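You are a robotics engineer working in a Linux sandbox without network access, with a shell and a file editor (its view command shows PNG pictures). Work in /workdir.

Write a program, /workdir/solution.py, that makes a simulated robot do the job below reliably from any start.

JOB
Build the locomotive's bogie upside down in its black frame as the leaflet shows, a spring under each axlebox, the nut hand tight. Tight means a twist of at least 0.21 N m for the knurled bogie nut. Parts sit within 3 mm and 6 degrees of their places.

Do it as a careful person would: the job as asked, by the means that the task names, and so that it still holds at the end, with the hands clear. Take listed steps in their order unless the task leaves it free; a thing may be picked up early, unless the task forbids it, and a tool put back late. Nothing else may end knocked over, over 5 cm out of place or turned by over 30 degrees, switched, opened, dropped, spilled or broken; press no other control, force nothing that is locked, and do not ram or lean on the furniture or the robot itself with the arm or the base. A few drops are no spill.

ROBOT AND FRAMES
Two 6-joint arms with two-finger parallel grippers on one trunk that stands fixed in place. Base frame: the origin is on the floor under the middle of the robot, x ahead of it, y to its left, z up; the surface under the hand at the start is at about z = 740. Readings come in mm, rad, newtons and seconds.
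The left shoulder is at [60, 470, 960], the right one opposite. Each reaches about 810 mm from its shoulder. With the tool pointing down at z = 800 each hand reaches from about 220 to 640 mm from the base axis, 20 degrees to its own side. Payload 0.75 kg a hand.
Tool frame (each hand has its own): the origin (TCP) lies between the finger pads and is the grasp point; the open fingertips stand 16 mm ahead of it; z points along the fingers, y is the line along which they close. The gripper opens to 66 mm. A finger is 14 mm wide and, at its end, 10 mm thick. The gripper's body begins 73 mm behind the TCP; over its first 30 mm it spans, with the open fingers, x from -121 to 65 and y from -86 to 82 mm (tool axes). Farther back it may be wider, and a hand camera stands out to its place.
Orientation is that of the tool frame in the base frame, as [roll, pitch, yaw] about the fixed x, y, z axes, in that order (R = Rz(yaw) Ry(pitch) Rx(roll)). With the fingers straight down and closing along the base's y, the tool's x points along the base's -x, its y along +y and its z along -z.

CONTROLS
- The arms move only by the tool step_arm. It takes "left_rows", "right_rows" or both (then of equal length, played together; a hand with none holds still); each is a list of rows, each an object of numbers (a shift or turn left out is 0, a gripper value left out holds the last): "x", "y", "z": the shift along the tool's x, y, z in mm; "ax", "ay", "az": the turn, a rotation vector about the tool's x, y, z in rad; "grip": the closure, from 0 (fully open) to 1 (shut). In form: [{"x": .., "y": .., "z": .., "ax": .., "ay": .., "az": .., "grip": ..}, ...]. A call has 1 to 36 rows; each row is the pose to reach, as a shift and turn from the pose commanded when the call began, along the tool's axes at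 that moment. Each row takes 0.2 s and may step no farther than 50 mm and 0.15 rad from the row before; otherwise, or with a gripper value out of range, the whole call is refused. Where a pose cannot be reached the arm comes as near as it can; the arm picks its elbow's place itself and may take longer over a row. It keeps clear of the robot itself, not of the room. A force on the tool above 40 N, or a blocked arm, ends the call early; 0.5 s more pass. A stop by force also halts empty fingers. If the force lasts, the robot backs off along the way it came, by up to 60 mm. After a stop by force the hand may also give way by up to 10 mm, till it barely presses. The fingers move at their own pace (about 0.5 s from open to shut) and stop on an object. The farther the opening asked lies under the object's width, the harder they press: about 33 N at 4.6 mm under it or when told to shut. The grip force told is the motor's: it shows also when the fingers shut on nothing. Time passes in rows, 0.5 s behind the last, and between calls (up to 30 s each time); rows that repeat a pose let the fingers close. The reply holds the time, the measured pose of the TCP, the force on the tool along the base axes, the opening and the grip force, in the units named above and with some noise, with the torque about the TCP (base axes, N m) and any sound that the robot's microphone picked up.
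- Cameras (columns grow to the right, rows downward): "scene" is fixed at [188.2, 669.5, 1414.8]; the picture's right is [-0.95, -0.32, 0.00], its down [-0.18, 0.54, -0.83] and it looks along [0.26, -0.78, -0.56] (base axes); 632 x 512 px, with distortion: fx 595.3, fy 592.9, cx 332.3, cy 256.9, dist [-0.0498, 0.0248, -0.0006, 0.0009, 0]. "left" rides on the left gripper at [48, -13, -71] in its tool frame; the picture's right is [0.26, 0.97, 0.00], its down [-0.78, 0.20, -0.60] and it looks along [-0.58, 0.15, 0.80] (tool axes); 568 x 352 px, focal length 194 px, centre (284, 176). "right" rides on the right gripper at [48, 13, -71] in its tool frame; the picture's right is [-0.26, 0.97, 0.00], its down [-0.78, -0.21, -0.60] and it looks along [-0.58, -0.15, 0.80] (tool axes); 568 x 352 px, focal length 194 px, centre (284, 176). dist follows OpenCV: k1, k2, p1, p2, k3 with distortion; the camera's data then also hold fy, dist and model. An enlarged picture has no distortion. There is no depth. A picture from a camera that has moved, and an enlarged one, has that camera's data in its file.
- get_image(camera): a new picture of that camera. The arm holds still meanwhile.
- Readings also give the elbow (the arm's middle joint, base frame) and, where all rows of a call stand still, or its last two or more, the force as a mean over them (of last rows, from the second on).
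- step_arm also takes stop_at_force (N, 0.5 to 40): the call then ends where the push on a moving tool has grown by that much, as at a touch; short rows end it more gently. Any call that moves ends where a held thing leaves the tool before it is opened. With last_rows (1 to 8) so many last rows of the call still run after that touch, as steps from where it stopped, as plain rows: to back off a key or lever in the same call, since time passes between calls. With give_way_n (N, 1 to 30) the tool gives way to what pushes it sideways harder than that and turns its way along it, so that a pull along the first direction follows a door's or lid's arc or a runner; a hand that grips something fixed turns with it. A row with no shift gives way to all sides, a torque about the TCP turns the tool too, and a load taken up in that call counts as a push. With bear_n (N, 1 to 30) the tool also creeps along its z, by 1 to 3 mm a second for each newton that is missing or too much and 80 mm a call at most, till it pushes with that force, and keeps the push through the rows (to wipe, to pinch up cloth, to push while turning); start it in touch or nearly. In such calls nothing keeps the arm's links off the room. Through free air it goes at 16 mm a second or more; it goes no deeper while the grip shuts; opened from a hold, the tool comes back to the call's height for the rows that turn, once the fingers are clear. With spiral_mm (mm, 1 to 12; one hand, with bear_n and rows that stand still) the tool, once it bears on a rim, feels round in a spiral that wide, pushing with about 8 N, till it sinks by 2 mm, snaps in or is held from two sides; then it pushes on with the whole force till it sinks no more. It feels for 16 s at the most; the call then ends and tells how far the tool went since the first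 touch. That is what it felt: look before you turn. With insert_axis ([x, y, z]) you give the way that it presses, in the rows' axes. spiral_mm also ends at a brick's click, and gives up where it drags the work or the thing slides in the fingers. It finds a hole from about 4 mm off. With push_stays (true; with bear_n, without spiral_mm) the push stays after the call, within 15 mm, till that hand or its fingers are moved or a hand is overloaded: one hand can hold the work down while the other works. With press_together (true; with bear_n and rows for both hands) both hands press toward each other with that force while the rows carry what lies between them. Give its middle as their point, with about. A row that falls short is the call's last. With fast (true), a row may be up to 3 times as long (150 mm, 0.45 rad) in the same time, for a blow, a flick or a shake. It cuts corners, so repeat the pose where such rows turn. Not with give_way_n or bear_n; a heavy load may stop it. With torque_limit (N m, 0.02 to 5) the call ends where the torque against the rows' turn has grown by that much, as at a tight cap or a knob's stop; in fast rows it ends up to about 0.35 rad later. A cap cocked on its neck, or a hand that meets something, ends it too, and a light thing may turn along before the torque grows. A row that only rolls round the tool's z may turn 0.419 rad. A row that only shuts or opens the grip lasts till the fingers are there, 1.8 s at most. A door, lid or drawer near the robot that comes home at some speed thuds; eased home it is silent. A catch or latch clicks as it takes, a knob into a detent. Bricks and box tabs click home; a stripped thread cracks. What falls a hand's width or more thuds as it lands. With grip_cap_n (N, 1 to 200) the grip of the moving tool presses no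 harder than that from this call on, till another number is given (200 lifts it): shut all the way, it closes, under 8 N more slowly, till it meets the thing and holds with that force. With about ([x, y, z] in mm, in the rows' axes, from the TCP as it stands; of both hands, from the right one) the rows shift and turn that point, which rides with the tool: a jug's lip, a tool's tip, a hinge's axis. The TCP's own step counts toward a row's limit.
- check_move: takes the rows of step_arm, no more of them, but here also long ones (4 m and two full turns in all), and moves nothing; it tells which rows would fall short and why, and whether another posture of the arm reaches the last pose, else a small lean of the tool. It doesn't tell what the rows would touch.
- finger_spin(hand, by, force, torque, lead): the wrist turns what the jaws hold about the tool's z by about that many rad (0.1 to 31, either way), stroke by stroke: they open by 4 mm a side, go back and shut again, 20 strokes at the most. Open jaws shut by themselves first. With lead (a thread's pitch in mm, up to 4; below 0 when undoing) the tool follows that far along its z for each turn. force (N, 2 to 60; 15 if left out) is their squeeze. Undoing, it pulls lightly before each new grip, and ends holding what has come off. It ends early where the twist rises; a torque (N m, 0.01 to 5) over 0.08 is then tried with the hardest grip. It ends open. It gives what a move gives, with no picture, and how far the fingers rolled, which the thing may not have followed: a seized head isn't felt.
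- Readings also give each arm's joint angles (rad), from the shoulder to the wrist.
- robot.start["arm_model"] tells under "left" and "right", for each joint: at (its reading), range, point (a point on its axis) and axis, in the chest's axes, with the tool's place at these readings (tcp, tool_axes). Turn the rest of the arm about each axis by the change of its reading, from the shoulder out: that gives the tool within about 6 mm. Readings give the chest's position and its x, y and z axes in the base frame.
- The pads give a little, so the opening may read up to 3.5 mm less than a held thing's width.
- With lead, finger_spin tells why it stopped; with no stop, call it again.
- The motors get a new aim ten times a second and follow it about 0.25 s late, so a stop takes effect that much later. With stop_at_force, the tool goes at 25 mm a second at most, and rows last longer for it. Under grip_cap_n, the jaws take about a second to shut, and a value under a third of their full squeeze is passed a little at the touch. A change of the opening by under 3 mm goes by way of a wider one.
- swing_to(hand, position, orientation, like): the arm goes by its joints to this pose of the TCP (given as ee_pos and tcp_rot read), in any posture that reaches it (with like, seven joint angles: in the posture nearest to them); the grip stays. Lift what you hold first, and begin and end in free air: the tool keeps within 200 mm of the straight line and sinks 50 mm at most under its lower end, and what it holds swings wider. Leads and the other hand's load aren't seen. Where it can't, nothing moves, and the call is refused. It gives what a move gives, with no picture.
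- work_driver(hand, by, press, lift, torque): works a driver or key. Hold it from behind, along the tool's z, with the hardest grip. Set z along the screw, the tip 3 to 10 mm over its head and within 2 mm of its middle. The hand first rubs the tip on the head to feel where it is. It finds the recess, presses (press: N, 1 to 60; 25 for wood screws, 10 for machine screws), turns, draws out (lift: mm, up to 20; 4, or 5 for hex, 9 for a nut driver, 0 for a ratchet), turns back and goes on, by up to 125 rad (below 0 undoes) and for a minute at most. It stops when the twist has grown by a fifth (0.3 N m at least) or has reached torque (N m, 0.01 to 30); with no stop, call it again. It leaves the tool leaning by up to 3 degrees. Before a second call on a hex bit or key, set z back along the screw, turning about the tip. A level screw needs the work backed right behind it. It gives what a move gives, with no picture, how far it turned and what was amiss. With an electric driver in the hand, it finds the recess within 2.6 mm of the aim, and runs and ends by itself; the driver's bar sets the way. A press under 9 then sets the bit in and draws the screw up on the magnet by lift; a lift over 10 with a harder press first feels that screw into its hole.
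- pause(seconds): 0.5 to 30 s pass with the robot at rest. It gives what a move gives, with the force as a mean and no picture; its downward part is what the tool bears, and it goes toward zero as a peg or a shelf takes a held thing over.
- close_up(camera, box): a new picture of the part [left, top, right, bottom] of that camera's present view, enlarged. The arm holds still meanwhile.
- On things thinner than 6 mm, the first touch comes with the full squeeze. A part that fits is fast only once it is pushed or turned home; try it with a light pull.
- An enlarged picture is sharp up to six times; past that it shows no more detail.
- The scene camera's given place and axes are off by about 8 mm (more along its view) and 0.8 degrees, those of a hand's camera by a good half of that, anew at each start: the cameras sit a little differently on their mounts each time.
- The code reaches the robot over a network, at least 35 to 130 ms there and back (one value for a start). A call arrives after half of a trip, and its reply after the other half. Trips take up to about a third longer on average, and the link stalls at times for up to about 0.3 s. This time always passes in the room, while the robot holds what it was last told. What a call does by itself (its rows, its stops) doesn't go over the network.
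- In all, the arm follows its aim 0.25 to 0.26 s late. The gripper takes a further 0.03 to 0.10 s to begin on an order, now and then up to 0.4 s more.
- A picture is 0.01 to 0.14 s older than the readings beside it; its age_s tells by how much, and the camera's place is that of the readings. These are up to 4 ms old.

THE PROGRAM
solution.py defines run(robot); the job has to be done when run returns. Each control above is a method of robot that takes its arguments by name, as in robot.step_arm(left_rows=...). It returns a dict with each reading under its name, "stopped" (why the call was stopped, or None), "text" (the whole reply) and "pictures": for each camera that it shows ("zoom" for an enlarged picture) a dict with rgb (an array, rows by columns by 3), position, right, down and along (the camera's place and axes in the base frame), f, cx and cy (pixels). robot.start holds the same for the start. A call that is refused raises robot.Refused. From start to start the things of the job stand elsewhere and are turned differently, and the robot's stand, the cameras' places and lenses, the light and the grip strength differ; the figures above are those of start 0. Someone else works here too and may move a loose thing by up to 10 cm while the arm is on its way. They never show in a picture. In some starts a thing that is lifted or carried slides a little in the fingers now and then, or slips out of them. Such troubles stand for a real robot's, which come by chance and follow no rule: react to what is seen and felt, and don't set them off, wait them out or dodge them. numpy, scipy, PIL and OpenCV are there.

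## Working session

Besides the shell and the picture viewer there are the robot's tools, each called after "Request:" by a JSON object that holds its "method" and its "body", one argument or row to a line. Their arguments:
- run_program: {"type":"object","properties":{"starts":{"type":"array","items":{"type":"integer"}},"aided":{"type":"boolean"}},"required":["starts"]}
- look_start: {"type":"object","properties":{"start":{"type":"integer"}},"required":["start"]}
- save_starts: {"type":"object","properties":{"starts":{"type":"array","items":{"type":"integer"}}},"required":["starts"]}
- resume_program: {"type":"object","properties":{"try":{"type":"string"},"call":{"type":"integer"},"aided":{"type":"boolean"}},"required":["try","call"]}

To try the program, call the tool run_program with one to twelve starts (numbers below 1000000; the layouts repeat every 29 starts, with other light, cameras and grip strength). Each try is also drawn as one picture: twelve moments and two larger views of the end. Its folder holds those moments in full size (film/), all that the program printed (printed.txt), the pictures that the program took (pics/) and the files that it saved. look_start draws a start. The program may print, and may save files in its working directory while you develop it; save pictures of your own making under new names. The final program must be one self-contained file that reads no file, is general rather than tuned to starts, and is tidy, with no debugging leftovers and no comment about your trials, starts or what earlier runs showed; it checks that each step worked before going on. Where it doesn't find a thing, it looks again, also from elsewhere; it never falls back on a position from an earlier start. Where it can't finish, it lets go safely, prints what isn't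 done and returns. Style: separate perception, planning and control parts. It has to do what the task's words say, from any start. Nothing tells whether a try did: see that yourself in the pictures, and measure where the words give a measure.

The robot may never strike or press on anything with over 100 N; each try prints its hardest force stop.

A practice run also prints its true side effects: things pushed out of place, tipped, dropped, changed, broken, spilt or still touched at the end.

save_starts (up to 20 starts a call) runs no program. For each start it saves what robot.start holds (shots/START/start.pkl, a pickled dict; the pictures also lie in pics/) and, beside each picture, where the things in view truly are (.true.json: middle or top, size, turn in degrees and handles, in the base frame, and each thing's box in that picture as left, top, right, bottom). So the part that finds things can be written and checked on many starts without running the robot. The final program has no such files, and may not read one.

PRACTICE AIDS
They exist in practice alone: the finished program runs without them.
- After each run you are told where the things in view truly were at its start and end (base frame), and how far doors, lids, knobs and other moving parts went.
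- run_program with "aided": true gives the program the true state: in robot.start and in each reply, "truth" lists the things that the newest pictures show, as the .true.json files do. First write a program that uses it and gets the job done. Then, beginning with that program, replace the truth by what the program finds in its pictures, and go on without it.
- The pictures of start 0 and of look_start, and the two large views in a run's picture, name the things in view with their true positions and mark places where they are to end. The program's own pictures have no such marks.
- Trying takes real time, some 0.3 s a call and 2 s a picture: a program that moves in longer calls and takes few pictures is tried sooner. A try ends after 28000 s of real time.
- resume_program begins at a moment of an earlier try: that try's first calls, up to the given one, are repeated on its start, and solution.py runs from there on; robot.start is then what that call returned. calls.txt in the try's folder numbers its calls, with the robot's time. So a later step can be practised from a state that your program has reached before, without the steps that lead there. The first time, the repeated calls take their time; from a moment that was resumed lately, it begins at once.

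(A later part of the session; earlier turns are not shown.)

```bash
cd /workdir && cat src/f_task.py
```

```text
# ======================================================================================
# Planning: how to take a part, and where to put it
# ======================================================================================

def contacts(a, b, across=(0 * EX,)):
    return np.vstack([np.linspace(a, b, 11) + shift for shift in across])


def holds_of(kind):
    """The ways to pinch the kind: middle, closing axis, width, where the pads touch it (from the
    middle), the share of that to be covered, the depths in the hand to try, and a cost."""
    end_ring = circle(1.0, 12)
    if kind is SPRING:
        return [(0 * EZ, EY, 11.7, contacts(-6.5 * EZ, 6.5 * EZ), 0.6, (10, 11.5, 13, 14, 15), 0),
                (0 * EZ, EZ, 14.0, 5 * end_ring, 0.6, (10, 12, 14), 0.3)]
    if kind is AXLEBOX:
        upright = (-10 * EZ, 10 * EZ)
        return [(0 * EZ, EY, 18.6, contacts(*upright, (-5 * EX, 0 * EX, 5 * EX)), 0.5, (8, 11, 14, 17, 20), 0),
                (0 * EZ, EX, 30.0, contacts(*upright, (-8 * EY, 8 * EY)), 0.25, (7, 10, 13, 16, 19), 0.3)] + [
                (0 * EZ, side * EZ, 22.0, contacts(-8 * EY, 8 * EY, (-7 * EX, 7 * EX)), 0.3, (9, 12), 1.5) for side in (1, -1)]
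    if kind is WASHER:
        return [(0 * EZ, EY, 22.6, contacts(-1.5 * EZ, 1.5 * EZ), 0.9, (11, 12.3, 13.6, 14.6), 0)]
    if kind is NUT:
        return [(3 * EZ, EY, 27.8, contacts(-5.5 * EZ, 5.5 * EZ), 0.85, (5, 8, 10, 12, 14), 0)] + [
            (0 * EZ, side * EZ, 18.0, 7 * end_ring, 0.5, (6, 9, 12), 0.3) for side in (1, -1)]
    if kind is WHEEL_SET:
        return [(z * EZ, EY, 13.0, contacts(-4 * EZ, 4 * EZ), 0.6, (6,), 0.06 * abs(z)) for z in (0, 7)] + [
            (vec(31, 0, 47.5), side * EZ, 11.0, contacts(-4 * EX, 4 * EX), 0.6, (2,), 3.0) for side in (1, -1)]
    if kind is KEEP_PLATE:
        return [(y * EY, EX, 44.0, contacts(-3.5 * EZ, 3.5 * EZ), 0.9, (8, 10.5, 13), 0.04 * abs(y)) for y in (0, 8, -8)] + [
            (vec(x, 30, -2.3), side * EY, 12.0, contacts(-4 * EX, 4 * EX), 0.6, (9, 12, 14.5), 1 + 0.02 * abs(x))
            for x in (-45, -35, 35, 45) for side in (1, -1)]
    return [(30 * EY + 42 * EZ + x * EX, side * EY, 11.8, contacts(-4 * EZ, 4 * EZ), 0.6, (4,), 0)
            for x in (-20, 20) for side in (1, -1)]


@functools.lru_cache(maxsize=None)
def grasps_of(kind):
    """All grasps of the kind: the tool's poses in the part's axes, the widths and the costs."""
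    tools, widths, costs = [], [], []
    for middle, closing, width, touched, wanted, depths, cost in holds_of(kind):
        first = unit(np.cross(closing, EX if abs(closing[0]) < 0.5 else EY))
        for angle in np.radians(np.arange(0, 360, 7.5)):
            along = turn(angle * closing) @ first
            axes = np.c_[np.cross(closing, along), closing, along]
            for aside, depth in itertools.product((0, 2.5, -2.5, 4.5, -4.5, 6.5, -6.5) if kind in SMALL else (0,), depths):
                x, _, z = (touched @ axes + (aside, 0, depth)).T
                covered = np.clip(np.minimum(7 - np.abs(x), TIP - z) / 4, 0, 1).mean() / wanted
                if covered > 0.2:
                    tools.append(pose(middle - axes @ (aside, 0, depth), axes))
                    widths.append(width)
                    costs.append(cost + 0.06 * abs(aside) + 0.01 * depth + 3 * max(0.0, 1 - covered) ** 2)
    tools = (kind.twins[:, None] @ np.array(tools)).reshape(-1, 4, 4)
    distinct = np.unique(tools[:, :3].reshape(-1, 12).round(2) + 0.0, axis=0, return_index=True)[1]
    return tools[distinct], np.take(widths, distinct, mode="wrap"), np.take(costs, distinct, mode="wrap")


def skewed_grasps(kind, place):
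    """Grasps that meet the lying part askew. They will do to bring it nearer, but not to turn or fit it."""
    grasps, widths, costs = grasps_of(kind)
    up, skews = kind.rest_of(place)[1], np.radians((-30, -20, -10, 10, 20, 30))
    level = np.abs(grasps[:, :3, 1] @ up) < 0.3
    return (np.concatenate([pose(rotation=turn(skew * up)) @ grasps[level] for skew in skews]),
            np.concatenate([widths[level] + kind.shape.radius * abs(skew) for skew in skews]),
            np.concatenate([costs[level] + 1 + 4 * abs(skew) for skew in skews]))


def squared(kind, place):
    """The same pose, a round part being spun so that its y axis lies level."""
    if len(kind.twins) == len(TWOFOLD):
        return place
    axis = place[:3, 2]
    level = unit(np.cross(axis, EZ if abs(axis[2]) < 0.999 else EX))
    return pose(place[:3, 3], np.c_[np.cross(level, axis), level, axis])


def aligned(kind, place, like):
    """The same pose, as the twin that is turned least from the other pose."""
    twins = place @ kind.twins
    place = twins[np.einsum("nij,ij->n", twins[:, :3, :3], like[:3, :3]).argmax()]
    if len(kind.twins) == len(TWOFOLD):
        return place
    return pose(place[:3, 3], swing(like[:3, 2], place[:3, 2]) @ like[:3, :3])


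def stances(kind, rest):
    """The part's orientations in that rest, but for turns about the vertical."""
    turned = pose(rotation=kind.lying(kind.rests[rest][0], 0)) @ kind.twins
    return turned[np.unique(turned[:, 2, :3].round(3) + 0.0, axis=0, return_index=True)[1]]


def lean_of(tools):
    return np.arccos(np.clip(-tools[..., 2, 2], -1, 1))


def posture_cost(chain, tools, weight=0.0):
    """Prefers an upright hand, joints clear of their limits and an elbow that is well bent."""
    q = chain.joints(tools)
    slack = np.minimum(q - JOINT_LOW, JOINT_HIGH - q).min(-1)
    wrist = tools[..., :2, 3] - HAND * tools[..., :2, 2]
    possible = (slack > 0.02) & (np.linalg.norm(wrist, axis=-1) > 235) & (wrist[..., 0] > 190)
    cost = 1.5 * lean_of(tools) ** 2 + 3 * np.maximum(0.15 - slack, 0) + 0.02 * np.abs(q[..., 5]) + 0.15 * q[..., 3] ** 2
    cost += (0.4 + 0.1 * weight) * (np.maximum(false_force(q, weight) - 23, 0) / 6) ** 2
    excess = overload(q, weight) + 0.1
    return np.where(possible, cost + (excess > 0) * (0.8 + 0.5 * excess), np.inf)


def crowding(clearance, least):
    cost = 6 / np.maximum(clearance, 1.0) ** 2 - 6 / FAR ** 2 + 6 * np.maximum(1 - clearance, 0)
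    return np.where(clearance > least, cost, np.inf)


def cheapest(costs, count):
    """The indices of the lowest finite costs."""
    order = np.argsort(costs)[:count]
    return order[np.isfinite(costs[order])]


class Seat:
    """A place in the frame: a part's pose there, and how far above it the part first meets the frame
    (clear) and first has to be in line (entry), and is let go (drop)."""

    def __init__(self, kind, position, clear, entry, drop=0.0):
        self.kind, self.position, self.clear, self.entry, self.drop = kind, vec(*position), clear, entry, drop
        self.yaws = {WHEEL_SET: (90, 270), WASHER: range(0, 360, 45), NUT: range(0, 360, 45)}.get(kind, (0, 180))
        self.pose = pose(position, kind.lying(kind.rests[0][0], rad(self.yaws[0])))
        self.part, self.attempts = None, 0


def seats_in_order():
    return ([Seat(SPRING, (x, y, 21), 38, 7) for x, y in SLOTS] + [Seat(AXLEBOX, (x, y, 39), 24, 24) for x, y in SLOTS]
            + [Seat(WHEEL_SET, (x, 0, 41.3), 50, 14.3, 8.5) for x in (60, -60)]
            + [Seat(KEEP_PLATE, (0, 0, 56), 31, 26), Seat(WASHER, (0, 0, 62), 18, 18, 4.5), Seat(NUT, (0, 0, 73), 14, 14, 7)])


class Move:
    """One pick and place: the tool's pose in the part's axes, and the part's pose where it is let go."""

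    def __init__(self, arm, part, start, grasp, width, openings, goal, seat, cost):
        self.arm, self.part, self.start, self.grasp, self.width = arm, part, start, grasp, width
        self.opening, self.release = openings
        self.goal, self.seat, self.cost = goal, seat, cost
        self.askew = False

    @property
    def pick(self):
        return self.start @ self.grasp

    def is_held(self):
        return self.width - 4.5 - 0.55 * self.askew * self.part.kind.shape.radius < self.arm.gap < self.width + 2.5


APPROACH, MOST_LEAN = 18.0, rad(53)


def hover_over(kind, tools):
    return raised(backed(tools, APPROACH), 24 if kind in SMALL else 50)


class Planner:
    """Chooses arm, grasp and placing for the parts, with a stop on the way where one move won't do."""

    STOP_COST, GOOD_COST, POOR_COST = 1.2, 2.2, 9.2
    ROOM_TO_TAKE, ROOM_TO_LEAVE = -0.3, 1.0

    def __init__(self, stock, left, right):
        self.stock, self.left, self.right = stock, left, right

    def picks(self, arm, part, start, room, askew):
        """The grasps that the arm reaches above the ground, with their widths and first costs."""
        grasps, widths, costs = skewed_grasps(part.kind, start) if askew else grasps_of(part.kind)
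        down = grasps[:, :3, 2] @ start[2, :3] < -math.cos(MOST_LEAN)
        grasps, widths, costs = grasps[down], widths[down], costs[down]
        height = room.height(start @ grasps, widths + 8)
        costs = costs + posture_cost(arm.chain, start @ grasps, part.kind.weight) + 0.2 * np.maximum(3 - height, 0)
        for failed in part.failed_picks:
            costs = costs + 1.5 * (np.einsum("nij,ij->n", (start @ grasps)[:, :3, :3], failed[:3, :3]) > 2.9)
        keep = np.isfinite(costs) & (height > 0.4)
        return grasps[keep], widths[keep], costs[keep]

    def taking(self, arm, kind, tools, widths, room, others):
        """The cost of what stands near each pick, and the opening that leaves most room."""
        openings = np.minimum(widths[:, None] + 2 * vec(7, 4, 2.3), OPENING)
        clear = np.array([room.clearance(tools, gaps, FINGER_SKIN) for gaps in openings.T])
        opening = openings[np.arange(len(tools)), (clear + 0.05 * openings.T * (clear > 1.0)).argmax(0)]
        clear, hover = clear.max(0), hover_over(kind, tools)
        good = np.flatnonzero(clear > self.ROOM_TO_TAKE)
        if len(good):
            way = [(room, tools, opening, BODY_SKIN), (room, backed(tools, APPROACH / 2), opening, FINGER_SKIN),
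                   (room, backed(tools, APPROACH), opening, slice(None)), (others, raised(tools, 12), widths, FINGER_SKIN)]
            clear[good] = np.min([clear[good]] + [space.clearance(poses[good], gaps[good], skin) for space, poses, gaps, skin in way], 0)
        reached = arm.chain.slack(np.array([hover, raised(tools, 25)])).min(0) > -0.08
        return np.where(reached, crowding(clear, self.ROOM_TO_TAKE), np.inf), opening

    def leaving(self, arm, tools, widths, room, rise):
        """The cost of what stands near each placing, and the opening to let go with."""
        openings = np.minimum(widths[:, None] + 2 * vec(4.5, 2.5), OPENING)
        clear = np.array([room.clearance(tools, gaps, FINGER_SKIN) for gaps in openings.T])
        choice = (clear[0] < np.minimum(clear[1], 3.0)).astype(int)
        clear = clear[choice, np.arange(len(tools))]
        good = np.flatnonzero(clear > self.ROOM_TO_LEAVE)
        if len(good):
            clear[good] = np.minimum(clear[good], room.clearance(tools[good], widths[good]))
        reached = arm.chain.slack(raised(tools, rise)) > 0
        return np.where(reached, crowding(clear, self.ROOM_TO_LEAVE) + 0.3 * choice, np.inf), openings[np.arange(len(tools)), choice]

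    def settings(self, kind, grasps, widths, rest, seat):
        """The ways to set the grasped part down about the origin: the grasp's index, the part's pose, a cost."""
        ways = stances(kind, rest)
        index, way = np.nonzero(lean_of(ways @ grasps[:, None]) < MOST_LEAN + rad(20))
        places, costs = ways[way], np.zeros(len(index))
        if not len(index):
            return index, places, costs
        if kind.rests[rest][1] == 0:
            closing = (places @ grasps[index])[:, :2, 1]
            places[:, :3, :3] = Rotation.from_euler("z", np.arctan2(*closing.T)[:, None]).as_matrix() @ places[:, :3, :3]
        tools = places @ grasps[index]
        if seat:
            keep = lean_of(tools) < rad(40)
            if kind is NUT:
                keep = (lean_of(tools) < rad(1)) & (np.linalg.norm(tools[:, :2, 3], axis=1) < 0.5)
            return index[keep], raised(places[keep], seat.drop), 2 * lean_of(tools[keep]) ** 2
        steep = np.flatnonzero((lean_of(tools) > rad(25)) & (np.abs(tools[:, 2, 1]) < 0.05) & (kind in SMALL))
        hinges = unit(np.cross(tools[steep, :3, 2], -EZ))
        for tilt in (rad(10), rad(20)) if len(steep) else ():
            tipped = places[steep]
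            tipped[:, :3, :3] = Rotation.from_rotvec(tilt * hinges).as_matrix() @ tipped[:, :3, :3]
            index, places = np.r_[index, index[steep]], np.concatenate([places, tipped])
            costs = np.r_[costs, np.full(len(steep), 12 * tilt ** 2)]
        places = raised(places, -(places[:, 2, :3] @ kind.shape.vertices.T).min(1))
        tools = places @ grasps[index]
        lowest = (hand_points(tools, widths[index] + 9, OUTERMOST)[..., 2] - 2 * SKIN_ROOM[OUTERMOST]).min(1)
        drop = np.maximum(1.0 - lowest, 0)
        keep = (drop < (7 if kind is KEEP_PLATE else 5)) & (lean_of(tools) < MOST_LEAN)
        return index[keep], raised(places, drop)[keep], (costs + 0.4 * drop)[keep]

    def best_move(self, arm, part, start, rest, sites, site_costs, seat=None, held=None, ignoring=(), askew=False):
        """The cheapest move of the part from the start onto one of the sites (level poses), or None.

        Reach is reckoned for all pairs of grasp and site; the room around them only for the most
        promising ones. With held (a move under way), the grasp is given.
        """
        kind, start = part.kind, squared(part.kind, start)
        others = self.stock.room(part, *ignoring)
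        room = others.with_body(kind.shape, start)
        grasps, widths, costs = (held.grasp[None], vec(held.width), vec(0)) if held else self.picks(arm, part, start, room, askew)
        index, places, extra = self.settings(kind, grasps, widths, rest, seat)
        if not len(index) or not len(sites):
            return None
        _, samples, alike = np.unique((places @ grasps[index])[:, :3].reshape(-1, 12).round(1) + 0.0, True, True, axis=0)
        tools, alike = sites @ (places @ grasps[index])[samples, None], alike.ravel()
        placing = posture_cost(arm.chain, tools, kind.weight) + site_costs
        if seat:
            placing += 8 * np.maximum(overload(arm.chain.joints(tools), kind.weight) + 0.1, 0)
        rise = seat.clear + 8 - seat.drop if seat else 25
        opening, release = np.full(len(grasps), held.opening if held else np.nan), np.full(placing.shape, np.nan)
        for effort in itertools.count():
            picking, unseen = costs[index] + extra, np.isnan(opening[index])
            hoped, checked = picking + placing.min(1)[alike], np.where(np.isnan(release), np.inf, placing)
            known = np.where(unseen, np.inf, picking + checked.min(1)[alike])
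            if known.min() <= hoped.min() + 0.05 * effort or effort > 40:
                break
            if unseen[hoped.argmin()]:
                batch = np.unique(index[cheapest(np.where(unseen, hoped, np.inf), 60 + 12 * effort)])
                more, opening[batch] = self.taking(arm, kind, start @ grasps[batch], widths[batch], room, others)
                costs[batch] += more
            else:
                lead = np.full(len(samples), np.inf)
                np.minimum.at(lead, alike[~unseen], picking[~unseen])
                batch = cheapest(np.where(np.isnan(release), lead[:, None] + placing, np.inf).ravel(), 60 + 12 * effort)
                batch = np.unravel_index(batch, placing.shape)
                more, release[batch] = self.leaving(arm, tools[batch], widths[index[samples[batch[0]]]], others, rise)
                placing[batch] += more
        row = known.argmin()
        if np.isinf(known[row]):
            return None
        chosen, site = index[row], checked[alike[row]].argmin()
        move = Move(arm, part, start, grasps[chosen], widths[chosen], (opening[chosen], release[alike[row], site]),
                    sites[site] @ places[row], seat, known[row] - 0.8 * site_costs[site])
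        move.askew = held.askew if held else askew
        return move

    def into_frame(self, part, start, seat, **options):
        sites = np.array([self.stock.frame.pose @ pose(seat.position, rot_z(rad(yaw))) for yaw in seat.yaws])
        return self.best_move(self.right, part, start, 0, sites, np.zeros(len(sites)), seat, **options)

    def free_sites(self, arm, part, rest, away_from=()):
        """Bare level places where the arm may leave the part for the right hand, and their costs."""
        kind, room, spots = part.kind, self.stock.room(part), GRID[4::8, 4::8].reshape(-1, 2)
        reach = {a: np.linalg.norm(spots - a.chain.shoulder[:2], axis=1) for a in (arm, self.right)}
        costs = (np.maximum(reach[self.right] - 555, 0) / 50) ** 2 + (np.maximum(reach[arm] - 570, 0) / 90) ** 2
        costs += np.linalg.norm(spots - part.middle[:2], axis=1) / 500 + 30 / (at(room.ground.room, spots) + 1)
        costs += np.maximum(330 - np.minimum(np.linalg.norm(spots, axis=1), reach[self.right]), 0) / 40
        costs += 5 * np.maximum(1 - np.linalg.norm(spots - self.stock.frame.middle[:2], axis=1) / (150 + kind.shape.radius), 0)
        for point in away_from:
            costs += 8 * (np.linalg.norm(spots - point[:2], axis=1) < 70 + kind.shape.radius)
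        usable = (costs < 12) & (at(room.free, spots) > 14) & (room.ground.beyond_board(spots) < 340)
        spots, costs = np.c_[spots[usable], room.ground.level(spots[usable])], costs[usable]
        outline = apply(stances(kind, rest)[0], skin_of(kind.shape.low, kind.shape.high, 14))
        turns = np.array([rot_z(rad(yaw)) for yaw in range(0, 360, 15)])
        free = at(room.free, spots[:, None, None] + outline @ turns.transpose(0, 2, 1)).min(2)
        costs = costs[:, None] + np.where(free > 7, 12 / np.maximum(free, 1), np.inf)
        sites, site_costs = [], []
        while len(sites) < 110 and np.isfinite(costs).any():
            best = costs.min(1).argmin()
            for yaw in np.flatnonzero(np.isfinite(costs[best])):
                sites.append(pose(spots[best], turns[yaw]))
                site_costs.append(costs[best, yaw])
            costs[np.linalg.norm(spots - spots[best], axis=1) < 45] = np.inf
        return np.array(sites), np.array(site_costs)

    def onto_table(self, part, start, rest, away_from=(), **options):
        """For each arm that can, its best move of the part to a free place, where it is to lie in that rest."""
        for arm in (self.right, self.left):
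            if norm(start[:2, 3] - arm.chain.shoulder[:2]) < 790:
                move = self.best_move(arm, part, start, rest, *self.free_sites(arm, part, rest, away_from), **options)
                if move:
                    yield move

    def plan(self, part, seat, start=None, stops=2, ignoring=()):
        """The first move of the cheapest way into the seat with so many stops at most, and that way's cost."""
        start = part.pose if start is None else start
        best = self.into_frame(part, start, seat, ignoring=ignoring)
        best, cost = (best, best.cost) if best else (None, np.inf)
        lies = part.kind.rest_of(start)[0]
        ways = [(0, 0, False, self.GOOD_COST)] * (stops > 0)
        if stops > 1:
            ways += [(rest, 1, False, self.POOR_COST) for rest in {lies, 1 if lies else 0}]
            ways += [(lies, 1, True, self.POOR_COST)] * (part.kind in SMALL and part.kind.rests[lies][1] > 0)
        for rest, more_stops, askew, good_enough in ways:
            for move in self.onto_table(part, start, rest, ignoring=ignoring, askew=askew) if cost > good_enough else ():
                if move.cost + self.STOP_COST < cost:
                    onward = self.plan(part, seat, levelled(part.kind, move.goal), more_stops, ignoring)[1]
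                    if move.cost + self.STOP_COST + onward < cost:
                        best, cost = move, move.cost + self.STOP_COST + onward
        return best, cost

    def clearing(self, part, away_from):
        """The cheapest move of the part, as it lies, away from the points, or None.

        The right arm is preferred, since the places that both arms reach are few.
        """
        moves = self.onto_table(part, part.pose, part.kind.rest_of(part.pose)[0], away_from)
        return min(moves, key=lambda move: move.cost + 3 * (move.arm is self.left), default=None)

    def unblocking(self, part, seat, worth):
        """A move that takes away a thing which keeps the part from a way cheaper than worth, or None."""
        near = [other for other in self.stock.loose() if other is not part and norm(other.middle - part.middle) < 240]
        near.sort(key=lambda other: norm(other.middle - part.middle) - other.kind.shape.radius)
        wanted, cost = self.plan(part, seat, ignoring=near) if near else (None, np.inf)
        if not cost < worth:
            return None
        for other in near[::-1]:
            rest = [thing for thing in near if thing is not other]
            move, its_cost = self.plan(part, seat, ignoring=rest)
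            if its_cost < cost + 2:
                near, wanted = rest, move
        hand = [backed(wanted.pick, distance)[:3, 3] for distance in (0, 120)]
        return next(filter(None, (self.clearing(other, hand) for other in near)), None)

    def making_room(self, seat):
        """A move that takes away a part astray in the frame, or one that the wheels would shut in; or None."""
        frame = self.stock.frame
        for part in self.stock.loose():
            points = np.abs(apply(inverse(frame.pose) @ part.pose, part.kind.shape.vertices)[:, :2])
            under_wheels = seat.kind is WHEEL_SET and (points - BOGIE_HALF).max(1).min() < (20 if part.kind in SMALL else 4)
            move = self.clearing(part, [frame.middle]) if under_wheels or self.stock.in_frame(part) else None
            if move:
                return move
        return None

    def next_move(self, seat):
        """The move that best furthers the filling of the seat, or None."""
        move, ways = self.making_room(seat), []
        if move:
            return move
        parts = [part for part in self.stock.loose() if part.kind is seat.kind]
        for part in sorted(parts, key=lambda part: norm(part.middle - self.right.chain.shoulder) + 100 * len(part.failed_picks)):
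            move, cost = self.plan(part, seat)
            if cost < self.POOR_COST:
                return move
            ways.append((cost, part, move))
        ways.sort(key=lambda way: way[0])
        moves = itertools.chain((self.unblocking(part, seat, cost - 5) for cost, part, _ in ways), (way[2] for way in ways))
        return next(filter(None, moves), None)

    def adapt(self, move):
        """Keep the move's grasp for the part as now seen; tells whether that is still a good one."""
        part = move.part
        start = aligned(part.kind, part.pose, move.start)
        change, move.start = difference(start, move.start), start
        if norm(change[:3]) > 25 or norm(change[3:]) > rad(25):
            return False
        others = self.stock.room(part)
        room, pick, widths = others.with_body(part.kind.shape, start), move.pick[None], vec(move.width)
        cost, opening = self.taking(move.arm, part.kind, pick, widths, room, others)
        move.opening, height = opening[0], room.height(pick, opening)[0]
        log("  adapt", change * np.r_[1, 1, 1, 57, 57, 57], cost, height)  # DEV
        return cost[0] < max(6.0, move.cost + 2) and height > -0.5 and move.arm.chain.slack(move.pick) > 0

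    def setting_aside(self, held):
        """A move that puts what the hand holds on a free place, or else back where it lay."""
        part = held.part
        for rest in range(len(part.kind.rests)):
            move = self.best_move(held.arm, part, held.start, rest, *self.free_sites(held.arm, part, rest), held=held)
            if move:
                return move
        held.goal, held.release, held.seat = held.start, held.opening, None
        return held
```

```bash
cd /workdir && cat src/d_stock.py src/c_vision.py; cat /tmp/fh.py
```

```text
# ======================================================================================
# Perception: keeping track of the parts
# ======================================================================================

SURE = {FRAME: 0.55, WHEEL_SET: 0.45, KEEP_PLATE: 0.55, SPRING: 0.66, AXLEBOX: 0.62, WASHER: 0.74, NUT: 0.66}
DOUBTFUL = 0.45
FRAME_NEARBY = spread((8, 8, 3), (0.012, 0.012, 0.08))


def turned_spread(axes, shift, angle):
    """Like spread, with the deviations given along the axes."""
    both = np.kron(np.eye(2), axes[:3, :3])
    return both @ spread(shift, angle) @ both.T


class Stock:
    """The parts as last seen, and the spots that may be parts."""

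    def __init__(self, ground):
        self.ground, self.parts, self.doubts = ground, [], []

    def of(self, kind):
        return [part for part in self.parts if part.kind is kind]

    @property
    def frame(self):
        return self.of(FRAME)[0]

    def loose(self):
        return [part for part in self.parts if part.seat is None and part.kind is not FRAME]

    def in_frame(self, part):
        return any(np.all(np.abs(apply(inverse(frame.pose), part.middle)[:2]) < FRAME.shape.high[:2] - 2) for frame in self.of(FRAME))

    def missing(self):
        return [kind for kind in (*LARGE, WASHER, NUT, AXLEBOX, SPRING) if len(self.of(kind)) < kind.count]

    def room(self, *without):
        return Room(self.ground, [part.body for part in self.parts if part not in without])

    def bodies(self, *without):
        return self.room(*without).bodies + [(RIM, self.ground.board)]

    def move_frame(self, place):
        self.frame.pose = place
        for part in self.parts:
            if part.seat:
                part.pose = place @ part.seat.pose

    def note(self, kind, fit):
        """Take a fit for a part if it is good and no better one stands in its place, else for a doubt."""
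        part = Part(kind, fit)
        rivals = [other for other in self.parts if other.kind.shape.distance([apply(inverse(other.pose), part.middle)])[0] < 2.5]
        if fit.score < DOUBTFUL or any(other.kind in LARGE or other.seat or other.margin >= part.margin for other in rivals):
            return
        if part.margin < 0:
            self.doubts.append(part)
        else:
            self.parts = [other for other in self.parts if other not in rivals] + [part]

    def add_large(self, view, more_views=()):
        """Note the large parts that the view shows; the other views tell how high a wheel set lies."""
        for kind in LARGE:
            if kind in self.missing():
                explained = silhouettes(view, own_fingers(view) + [part.body for part in self.parts], 4)
                for fit in find_large(kind, view, self.ground, explained):
                    if kind in self.missing() and all(norm(part.middle - fit.pose[:3, 3]) > 45 for part in self.of(kind)):
                        if kind is WHEEL_SET and more_views:
                            fit.pose = self.triangulate(fit.pose, view.eye, more_views)
                        self.parts.append(Part(kind, fit))

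    def triangulate(self, place, eye, views):
        """The pose of a wheel set that suits all the views best."""
        views = [view.screened(self.room().bodies) for view in views if view.sees(place[None, :3, 3], 40)[0]]
        fits = [fit_edges(WHEEL_SET.shape, start, views[::1 + len(views) // 6], ANY_POSE, (5, 3, 2, 2))
                for start in self.ground.wheel_set_rests(place, eye)]
        log("large", [(round(fit.score, 2), fit.pose[:3, 3] - place[:3, 3]) for fit in fits])  # DEV
        return max(fits, key=lambda fit: fit.score).pose

    def spots(self, kind, view):
        """Where the view shows what may be another part of the kind."""
        margin = 2 * view.scale_at(view.on_level(view.size / 2, TABLE))
        return spots_of(kind, view, self.ground, silhouettes(view, self.bodies() + own_fingers(view), margin))

    def refit(self, part, view):
        """The fit of a loose part near where it was last seen."""
        if self.in_frame(part):
            return self.fit_seated(part, view)
        if part.kind in SMALL:
            return recognise(part.kind, view, part.middle, self.ground, self.bodies(part), part.pose)
        view, shape = view.screened(self.room(part).bodies), part.kind.shape
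        starts = (part.pose, slide_search(shape, part.pose, view, 20 * view.scale_at(part.middle)).pose)
        starts = [fit_edges(shape, start, [view], spread((15, 15, 4), 0.15), (14, 10, 7)).pose for start in starts]
        return max((fit_lying(part.kind, start, view, self.ground) for start in starts), key=lambda fit: fit.score)

    def hunt_frame(self, view):
        """The fit of the frame after it has been moved."""
        frame = self.frame
        guesses = [flat_pose(*frame.middle[:2] + (x, y), yaw_of(frame.pose) + yaw)
                   for x in (-70, 0, 70) for y in (-70, 0, 70) for yaw in np.radians(np.arange(-84, 85, 8))]
        guesses = [guess for guess in guesses if view.sees(guess[None, :3, 3] + 30 * EZ, 20)[0]] or [frame.pose]
        fits, before = [], frame.pose
        for slid in best_slides(FRAME.shape, guesses, view.screened([part.body for part in self.loose()]), 42, 4):
            self.move_frame(self.ground.lay(FRAME, slid.pose, view.eye))
            fits.append(self.refit_frame([view]))
        self.move_frame(before)
        return max(fits, key=lambda fit: fit.score * (fit.count > 300))

    def refit_frame(self, views):
        """The fit of the frame near where it was last seen; the first view is a wide one."""
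        frame = self.frame
        views = [view.screened([part.body for part in self.loose()]) for view in views]
        riders = [part for part in self.parts if part.seat and part.kind is not SPRING]
        wide = views[0].screened([part.body for part in riders])
        expected = flat_pose(*frame.middle[:2], yaw_of(frame.pose))
        fit = fit_edges(FRAME.shape, frame.pose, [wide], FRAME_NEARBY, (7, 5, 3, 2), expected)
        if fit.score < SURE[FRAME] + 0.1:
            slid = slide_search(FRAME.shape, frame.pose, wide, 25 * wide.scale_at(frame.middle)).pose
            fit = max(fit, fit_edges(FRAME.shape, slid, [wide], FRAME_NEARBY, (14, 10, 7, 5, 3, 2), expected), key=lambda fit: fit.score)
        whole = Group([(FRAME.shape, np.eye(4))] + [(part.kind.shape, part.seat.pose) for part in riders])
        fit.pose = fit_edges(whole, fit.pose, views, FRAME_NEARBY, (4, 3, 3), expected).pose
        return fit

    def fit_seated(self, part, view):
        """The fit of a part near where it should sit."""
        view = view.screened(self.room(part).bodies)
        fit = fit_edges(part.kind.shape, part.pose, [view], spread(3, 0.1), (10, 7, 5, 3, 3, 2))
        fit.pose = aligned(part.kind, fit.pose, part.pose)
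        return fit


def fit_held(kind, view, grasp):
    """The fit of the part between the fingers, where it may have slid or swung from the planned grasp."""
    expected = view.tool @ inverse(grasp)
    scale = view.scale_at(expected[:3, 3])
    reaches = [max(2, round(reach * min(scale, 6))) for reach in (2.5, 1.8, 1.2, 0.8, 0.5, 0.4)]
    if kind is SPRING:
        best = fit_edges(kind.shape, expected, [view], turned_spread(view.tool, (1.0, 0.4, 0.3), 0.01), reaches)
        best.pose = aligned(kind, best.pose, expected)
        return best
    prior = turned_spread(view.tool, (3, 0.4, 3), (0.02, 0.25, 0.02))
    best = fit_edges(kind.shape, expected, [view], prior, reaches)
    if best.score < 0.7:
        for x, z, angle in ((4, 0, 0), (-4, 0, 0), (0, 5, 0), (0, -5, 0), (0, 0, 0.3), (0, 0, -0.3), (0, 3, 0.6), (0, 3, -0.6)):
            start = nudged(expected, np.r_[view.tool[:3, :3] @ (x, 0, z), angle * view.tool[:3, 1]])
            fit = fit_edges(kind.shape, start, [view], prior, reaches, expected)
            best = fit if fit.score > best.score + 0.04 else best
    best.pose = aligned(kind, best.pose, expected)
    return best
# ======================================================================================
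# Perception: pictures, and fitting a shape's edges to them
# ======================================================================================

class View:
    """One picture, with the pose of its camera (x right, y down, z ahead)."""

    def __init__(self, picture, camera):
        self.f, self.centre = picture["f"], vec(picture["cx"], picture["cy"]) - 0.5
        self.camera, self.screens = camera, []
        self.show(picture["rgb"])

    def show(self, rgb):
        self.rgb, self.size, self.maps = rgb, vec(rgb.shape[1], rgb.shape[0]), None
        self.tone = cv2.GaussianBlur(np.log(rgb.astype(np.float32) + 25), (0, 0), 0.9)

    def showing(self, image, blur):
        """The same view with the edges of another, single-channel image."""
        view = copy.copy(self)
        view.tone, view.maps = cv2.GaussianBlur(np.dstack([image] * 3).astype(np.float32), (0, 0), blur), None
        return view

    def cut(self, point, half, grain):
        """The part of the view within half (mm) of the point, at no less than grain (mm) a pixel."""
        scale = self.scale_at(point)
        low = np.clip(self.project(point) - half * scale, 0, self.size - 24).astype(int)
        high = np.clip(self.project(point) + half * scale, low + 24, self.size).astype(int)
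        factor = min(1.0, 1 / (grain * scale))
        view = copy.copy(self)
        view.show(cv2.resize(self.rgb[low[1]:high[1], low[0]:high[0]], None, fx=factor, fy=factor, interpolation=cv2.INTER_AREA))
        view.f, view.centre = self.f * factor, (self.centre - low + 0.5) * factor - 0.5
        return view

    def screened(self, bodies):
        """The same view, knowing that these bodies (shape, pose) hide what lies behind them."""
        view = copy.copy(self)
        view.screens = self.screens + [(shape, place, -0.3) for shape, place in bodies]
        return view

    def scale_at(self, point):
        return self.f / max(self.local(point)[2], 20.0)

    def chroma(self):
        """Each pixel's log ratios of red to green and of green to blue."""
        return -np.diff(np.log(cv2.GaussianBlur(self.rgb.astype(np.float32), (0, 0), 1.1) + 4), axis=2)

    @property
    def eye(self):
        return self.camera[:3, 3]

    def local(self, points):
        return (np.asarray(points, float) - self.eye) @ self.camera[:3, :3]

    def project(self, points):
        local = self.local(points)
        return self.centre + self.f * local[..., :2] / np.maximum(local[..., 2:], 1.0)

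    def rays(self, pixels):
        flat = (np.asarray(pixels, float) - self.centre) / self.f
        return unit(np.concatenate([flat, np.ones(flat.shape[:-1] + (1,))], -1)) @ self.camera[:3, :3].T

    def on_level(self, pixels, height):
        rays = self.rays(pixels)
        return self.eye + rays * ((height - self.eye[2]) / np.minimum(rays[..., 2:], -1e-3))

    def sees(self, points, border=3):
        """Which points lie in the picture and behind none of its screens (shape, pose, margin)."""
        pixels = self.project(points)
        seen = (self.local(points)[:, 2] > 5) & ((pixels > border) & (pixels < self.size - 1 - border)).all(1)
        for shape, place, margin in self.screens:
            if seen.any():
                back = inverse(place)
                seen[seen] = ~shape.hides(apply(back, points[seen]), apply(back, self.eye), margin)
        return seen

    def sample(self, image, pixels):
        grid = np.asarray(pixels, np.float32)
        return cv2.remap(image, grid[..., 0], grid[..., 1], cv2.INTER_LINEAR, borderMode=cv2.BORDER_REPLICATE)

    def edges_of(self, shape, place):
        """The shape's visible edge points: in space, in the picture, and their normals there."""
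        points, tangents = shape.outline(apply(inverse(place), self.eye))
        points, tangents = apply(place, points), tangents @ place[:3, :3].T
        seen = self.sees(points)
        points, tangents = points[seen], tangents[seen]
        pixels = self.project(points)
        along = self.project(points + 0.1 * tangents) - pixels
        scale = 0.1 * self.f / self.local(points)[:, 2]
        keep = np.linalg.norm(along, axis=1) > 0.3 * scale
        along = unit(along[keep])
        return points[keep], pixels[keep], np.c_[-along[:, 1], along[:, 0]]

    def contrast(self, pixels, normals, reach):
        """How strongly the picture changes across each edge point, at each offset within reach."""
        offsets = np.arange(-reach - 2, reach + 3)
        line = pixels[:, None] + offsets[None, :, None] * normals[:, None]
        along = 1.5 * np.c_[normals[:, 1], -normals[:, 0]][:, None]
        ahead, behind = self.sample(self.tone, line + along), self.sample(self.tone, line - along)
        profile = (ahead + behind + self.sample(self.tone, line)) / 3
        across = np.linalg.norm(profile[:, 2:] - profile[:, :-2], axis=2) / 2
        lengthwise = np.linalg.norm(ahead - behind, axis=2)[:, 1:-1] / 3
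        return np.maximum(across - lengthwise, 0)

    def nearest_edges(self, pixels, normals, reach):
        """For each point, the offset of the likeliest edge along its normal and its weight."""
        strength = self.contrast(pixels, normals, reach)
        before, here, after = strength[:, :-2], strength[:, 1:-1], strength[:, 2:]
        offsets = np.arange(-reach, reach + 1)
        weight = here ** 2 / (here ** 2 + EDGE_CONTRAST ** 2)
        merit = np.sqrt(here) * weight * (here >= before) * (here > after) * np.exp(-1.5 * (offsets / reach) ** 2)
        rows, best = np.arange(len(pixels)), merit.argmax(1)
        b, h, a = before[rows, best], here[rows, best], after[rows, best]
        fine = np.clip(0.5 * (a - b) / np.maximum(2 * h - a - b, 1e-6), -0.5, 0.5)
        return offsets[best] + fine, weight[rows, best] * (merit[rows, best] > 0)

    def pixel_rates(self, points, normals):
        """How each point's pixel moves along its normal as the point moves in space."""
        local = self.local(points)
        rates = np.c_[normals, -(normals * local[:, :2]).sum(1) / local[:, 2]] * (self.f / local[:, 2:])
        return rates @ self.camera[:3, :3].T


EDGE_CONTRAST = 0.03


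def spread(shift, angle):
    """The information matrix of a pose known to these deviations (each a number or three)."""
    return np.diag(1 / np.r_[np.ones(3) * shift, np.ones(3) * angle] ** 2)


class Fit:
    """A fitted pose, the share of the shape's edges that the pictures bear out, and their number."""

    def __init__(self, place, score, count, information=None):
        self.pose, self.score, self.count, self.information = place, score, count, information
        self.flat = False


def fit_edges(shape, place, views, prior, reaches=(8, 5, 3, 3, 2), expected=None):
    """Move the shape till its edges lie on those of the views; prior ties it to the expected pose."""
    expected = place if expected is None else expected
    score, count, information = 0.0, 0, np.zeros((6, 6))
    for reach in reaches:
        rates, offsets, weights = [np.zeros((0, 6))], [np.zeros(0)], [np.zeros(0)]
        for view in views:
            points, pixels, normals = view.edges_of(shape, place)
            if len(points):
                offset, weight = view.nearest_edges(pixels, normals, reach)
                rate = view.pixel_rates(points, normals)
                rates.append(np.c_[rate, np.cross(points - place[:3, 3], rate)])
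                offsets.append(offset)
                weights.append(weight)
        rates, offsets, weights = np.vstack(rates), np.concatenate(offsets), np.concatenate(weights)
        if len(offsets) < 8:
            return Fit(place, 0.0, 0, information)
        pull, step = prior @ difference(expected, place), np.zeros(6)
        for width in (0.6 * reach, 0.45 * reach, 0.35 * reach):
            robust = weights / (1 + ((offsets - rates @ step) / width) ** 2) ** 2
            weighted = rates * (robust / (1.5 * max(width, 1.0)) ** 2)[:, None]
            information = weighted.T @ rates
            step = np.linalg.solve(information + prior, weighted.T @ offsets + pull)
        place = nudged(place, step)
        score = float(np.mean(weights * np.exp(-0.5 * ((offsets - rates @ step) / 1.2) ** 2)))
        count = len(offsets)
    return Fit(place, score, count, information)


def slide_search(shape, place, view, reach, most=300):
    """The shape slid across the view, by up to reach pixels, to where most edges bear it out."""
    points, pixels, normals = view.edges_of(shape, place)
    if len(points) < 8:
        return Fit(place, 0.0, 0)
    pick = np.linspace(0, len(points) - 1, min(most, len(points))).astype(int)
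    maps = edge_maps(view)
    bins = np.round(np.arctan2(normals[pick, 1], normals[pick, 0]) / math.pi * len(maps)).astype(int) % len(maps)
    reach = min(int(reach), EDGE_MAP_RIM)
    total = np.zeros((2 * reach + 1, 2 * reach + 1), np.float32)
    for (u, v), index in zip(np.round(pixels[pick]).astype(int) + EDGE_MAP_RIM, bins):
        total += maps[index][v - reach:v + reach + 1, u - reach:u + reach + 1]
    v, u = np.unravel_index(total.argmax(), total.shape)
    middle = points.mean(0)
    ray = view.rays(view.project(middle) + vec(u - reach, v - reach))
    shift = view.eye + ray * norm(middle - view.eye) - middle
    return Fit(shifted(place, shift), float(total[v, u]) / len(pick), len(points))


EDGE_MAP_RIM = 160


def edge_maps(view, count=12):
    """For each edge direction, how near each pixel is to a clear edge of that direction."""
    if view.maps is None:
        gx, gy = cv2.Sobel(view.tone, -1, 1, 0) / 8, cv2.Sobel(view.tone, -1, 0, 1) / 8
        xx, xy, yy = (cv2.GaussianBlur((a * b).sum(2), (0, 0), 0.8) for a, b in ((gx, gx), (gx, gy), (gy, gy)))
        power = np.sqrt((xx - yy) ** 2 + 4 * xy ** 2)
        weight = power / (power + (1.5 * EDGE_CONTRAST) ** 2)
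        direction = 0.5 * np.arctan2(2 * xy, xx - yy)
        view.maps = []
        for index in range(count):
            agree = weight * np.exp(-(np.sin(direction - index * math.pi / count) / 0.3) ** 2)
            agree = cv2.GaussianBlur(cv2.dilate(agree.astype(np.float32), np.ones((3, 3))), (0, 0), 1.0)
            view.maps.append(np.pad(agree, EDGE_MAP_RIM))
    return view.maps

def edge_support(shape, place, view, changes):
    """How well the view's edges bear out the shape after each of these small changes (poses in its own axes)."""
    points, _, normals = view.edges_of(shape, place)
    if len(points) < 8:
        return np.zeros(len(changes))
    pick = np.linspace(0, len(points) - 1, min(160, len(points))).astype(int)
    maps, moved = np.array(edge_maps(view)), place @ changes
    bins = np.round(np.arctan2(normals[pick, 1], normals[pick, 0]) / math.pi * len(maps)).astype(int) % len(maps)
    pixels = view.project(apply(inverse(place), points[pick]) @ moved[:, :3, :3].transpose(0, 2, 1) + moved[:, None, :3, 3])
    u, v = np.moveaxis(np.clip(pixels, -9, view.size + 9).round().astype(int) + EDGE_MAP_RIM, -1, 0)
    return maps[bins, v, u].mean(1)

def fit_held2(kind, view, grasp):
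    """The fit of the part between the fingers, where it may have slid or swung from the planned grasp."""
    expected = view.tool @ inverse(grasp)
    pad = vec(0, 0, min(inverse(grasp)[2, 3], TIP - 4))
    ways = np.stack(np.meshgrid(np.arange(-6, 6.1, 0.5), np.arange(-3, 8.1, 0.5), np.arange(-20, 21, 2.0 if kind in LARGE else 5.0)), -1).reshape(-1, 3)
    changes = np.tile(np.eye(4), (len(ways), 1, 1))
    changes[:, :3, :3] = Rotation.from_euler("y", ways[:, 2:], degrees=True).as_matrix()
    changes[:, :3, 3] = pad - changes[:, :3, :3] @ pad + ways[:, :2] @ np.array([EX, EZ])
    changes = grasp @ changes @ inverse(grasp)
    unlikely = PEN * np.sqrt(((ways / (1.5, 2.5, 6.0)) ** 2).sum(1))
    coarse = view.cut(expected[:3, 3], 2.5 * kind.shape.radius + 12, GRAIN)
    merit = edge_support(kind.shape, expected, coarse, changes) - unlikely
    prior, fits = turned_spread(view.tool, (1.0, 0.4, 0.7), (0.02, 0.05, 0.02)), []
    for _ in range(4):
        best = merit.argmax()
        fit = fit_edges(kind.shape, expected @ changes[best], [coarse], prior, (3, 3, 2, 2))
        fits.append((fit.score - unlikely[best], fit))
        merit[(np.abs(ways - ways[best]) < (1.2, 2.2, 6)).all(1)] = -1
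    fit = max(fits, key=lambda entry: entry[0])[1]
    fit.pose = aligned(kind, fit.pose, expected)
    return fit
```

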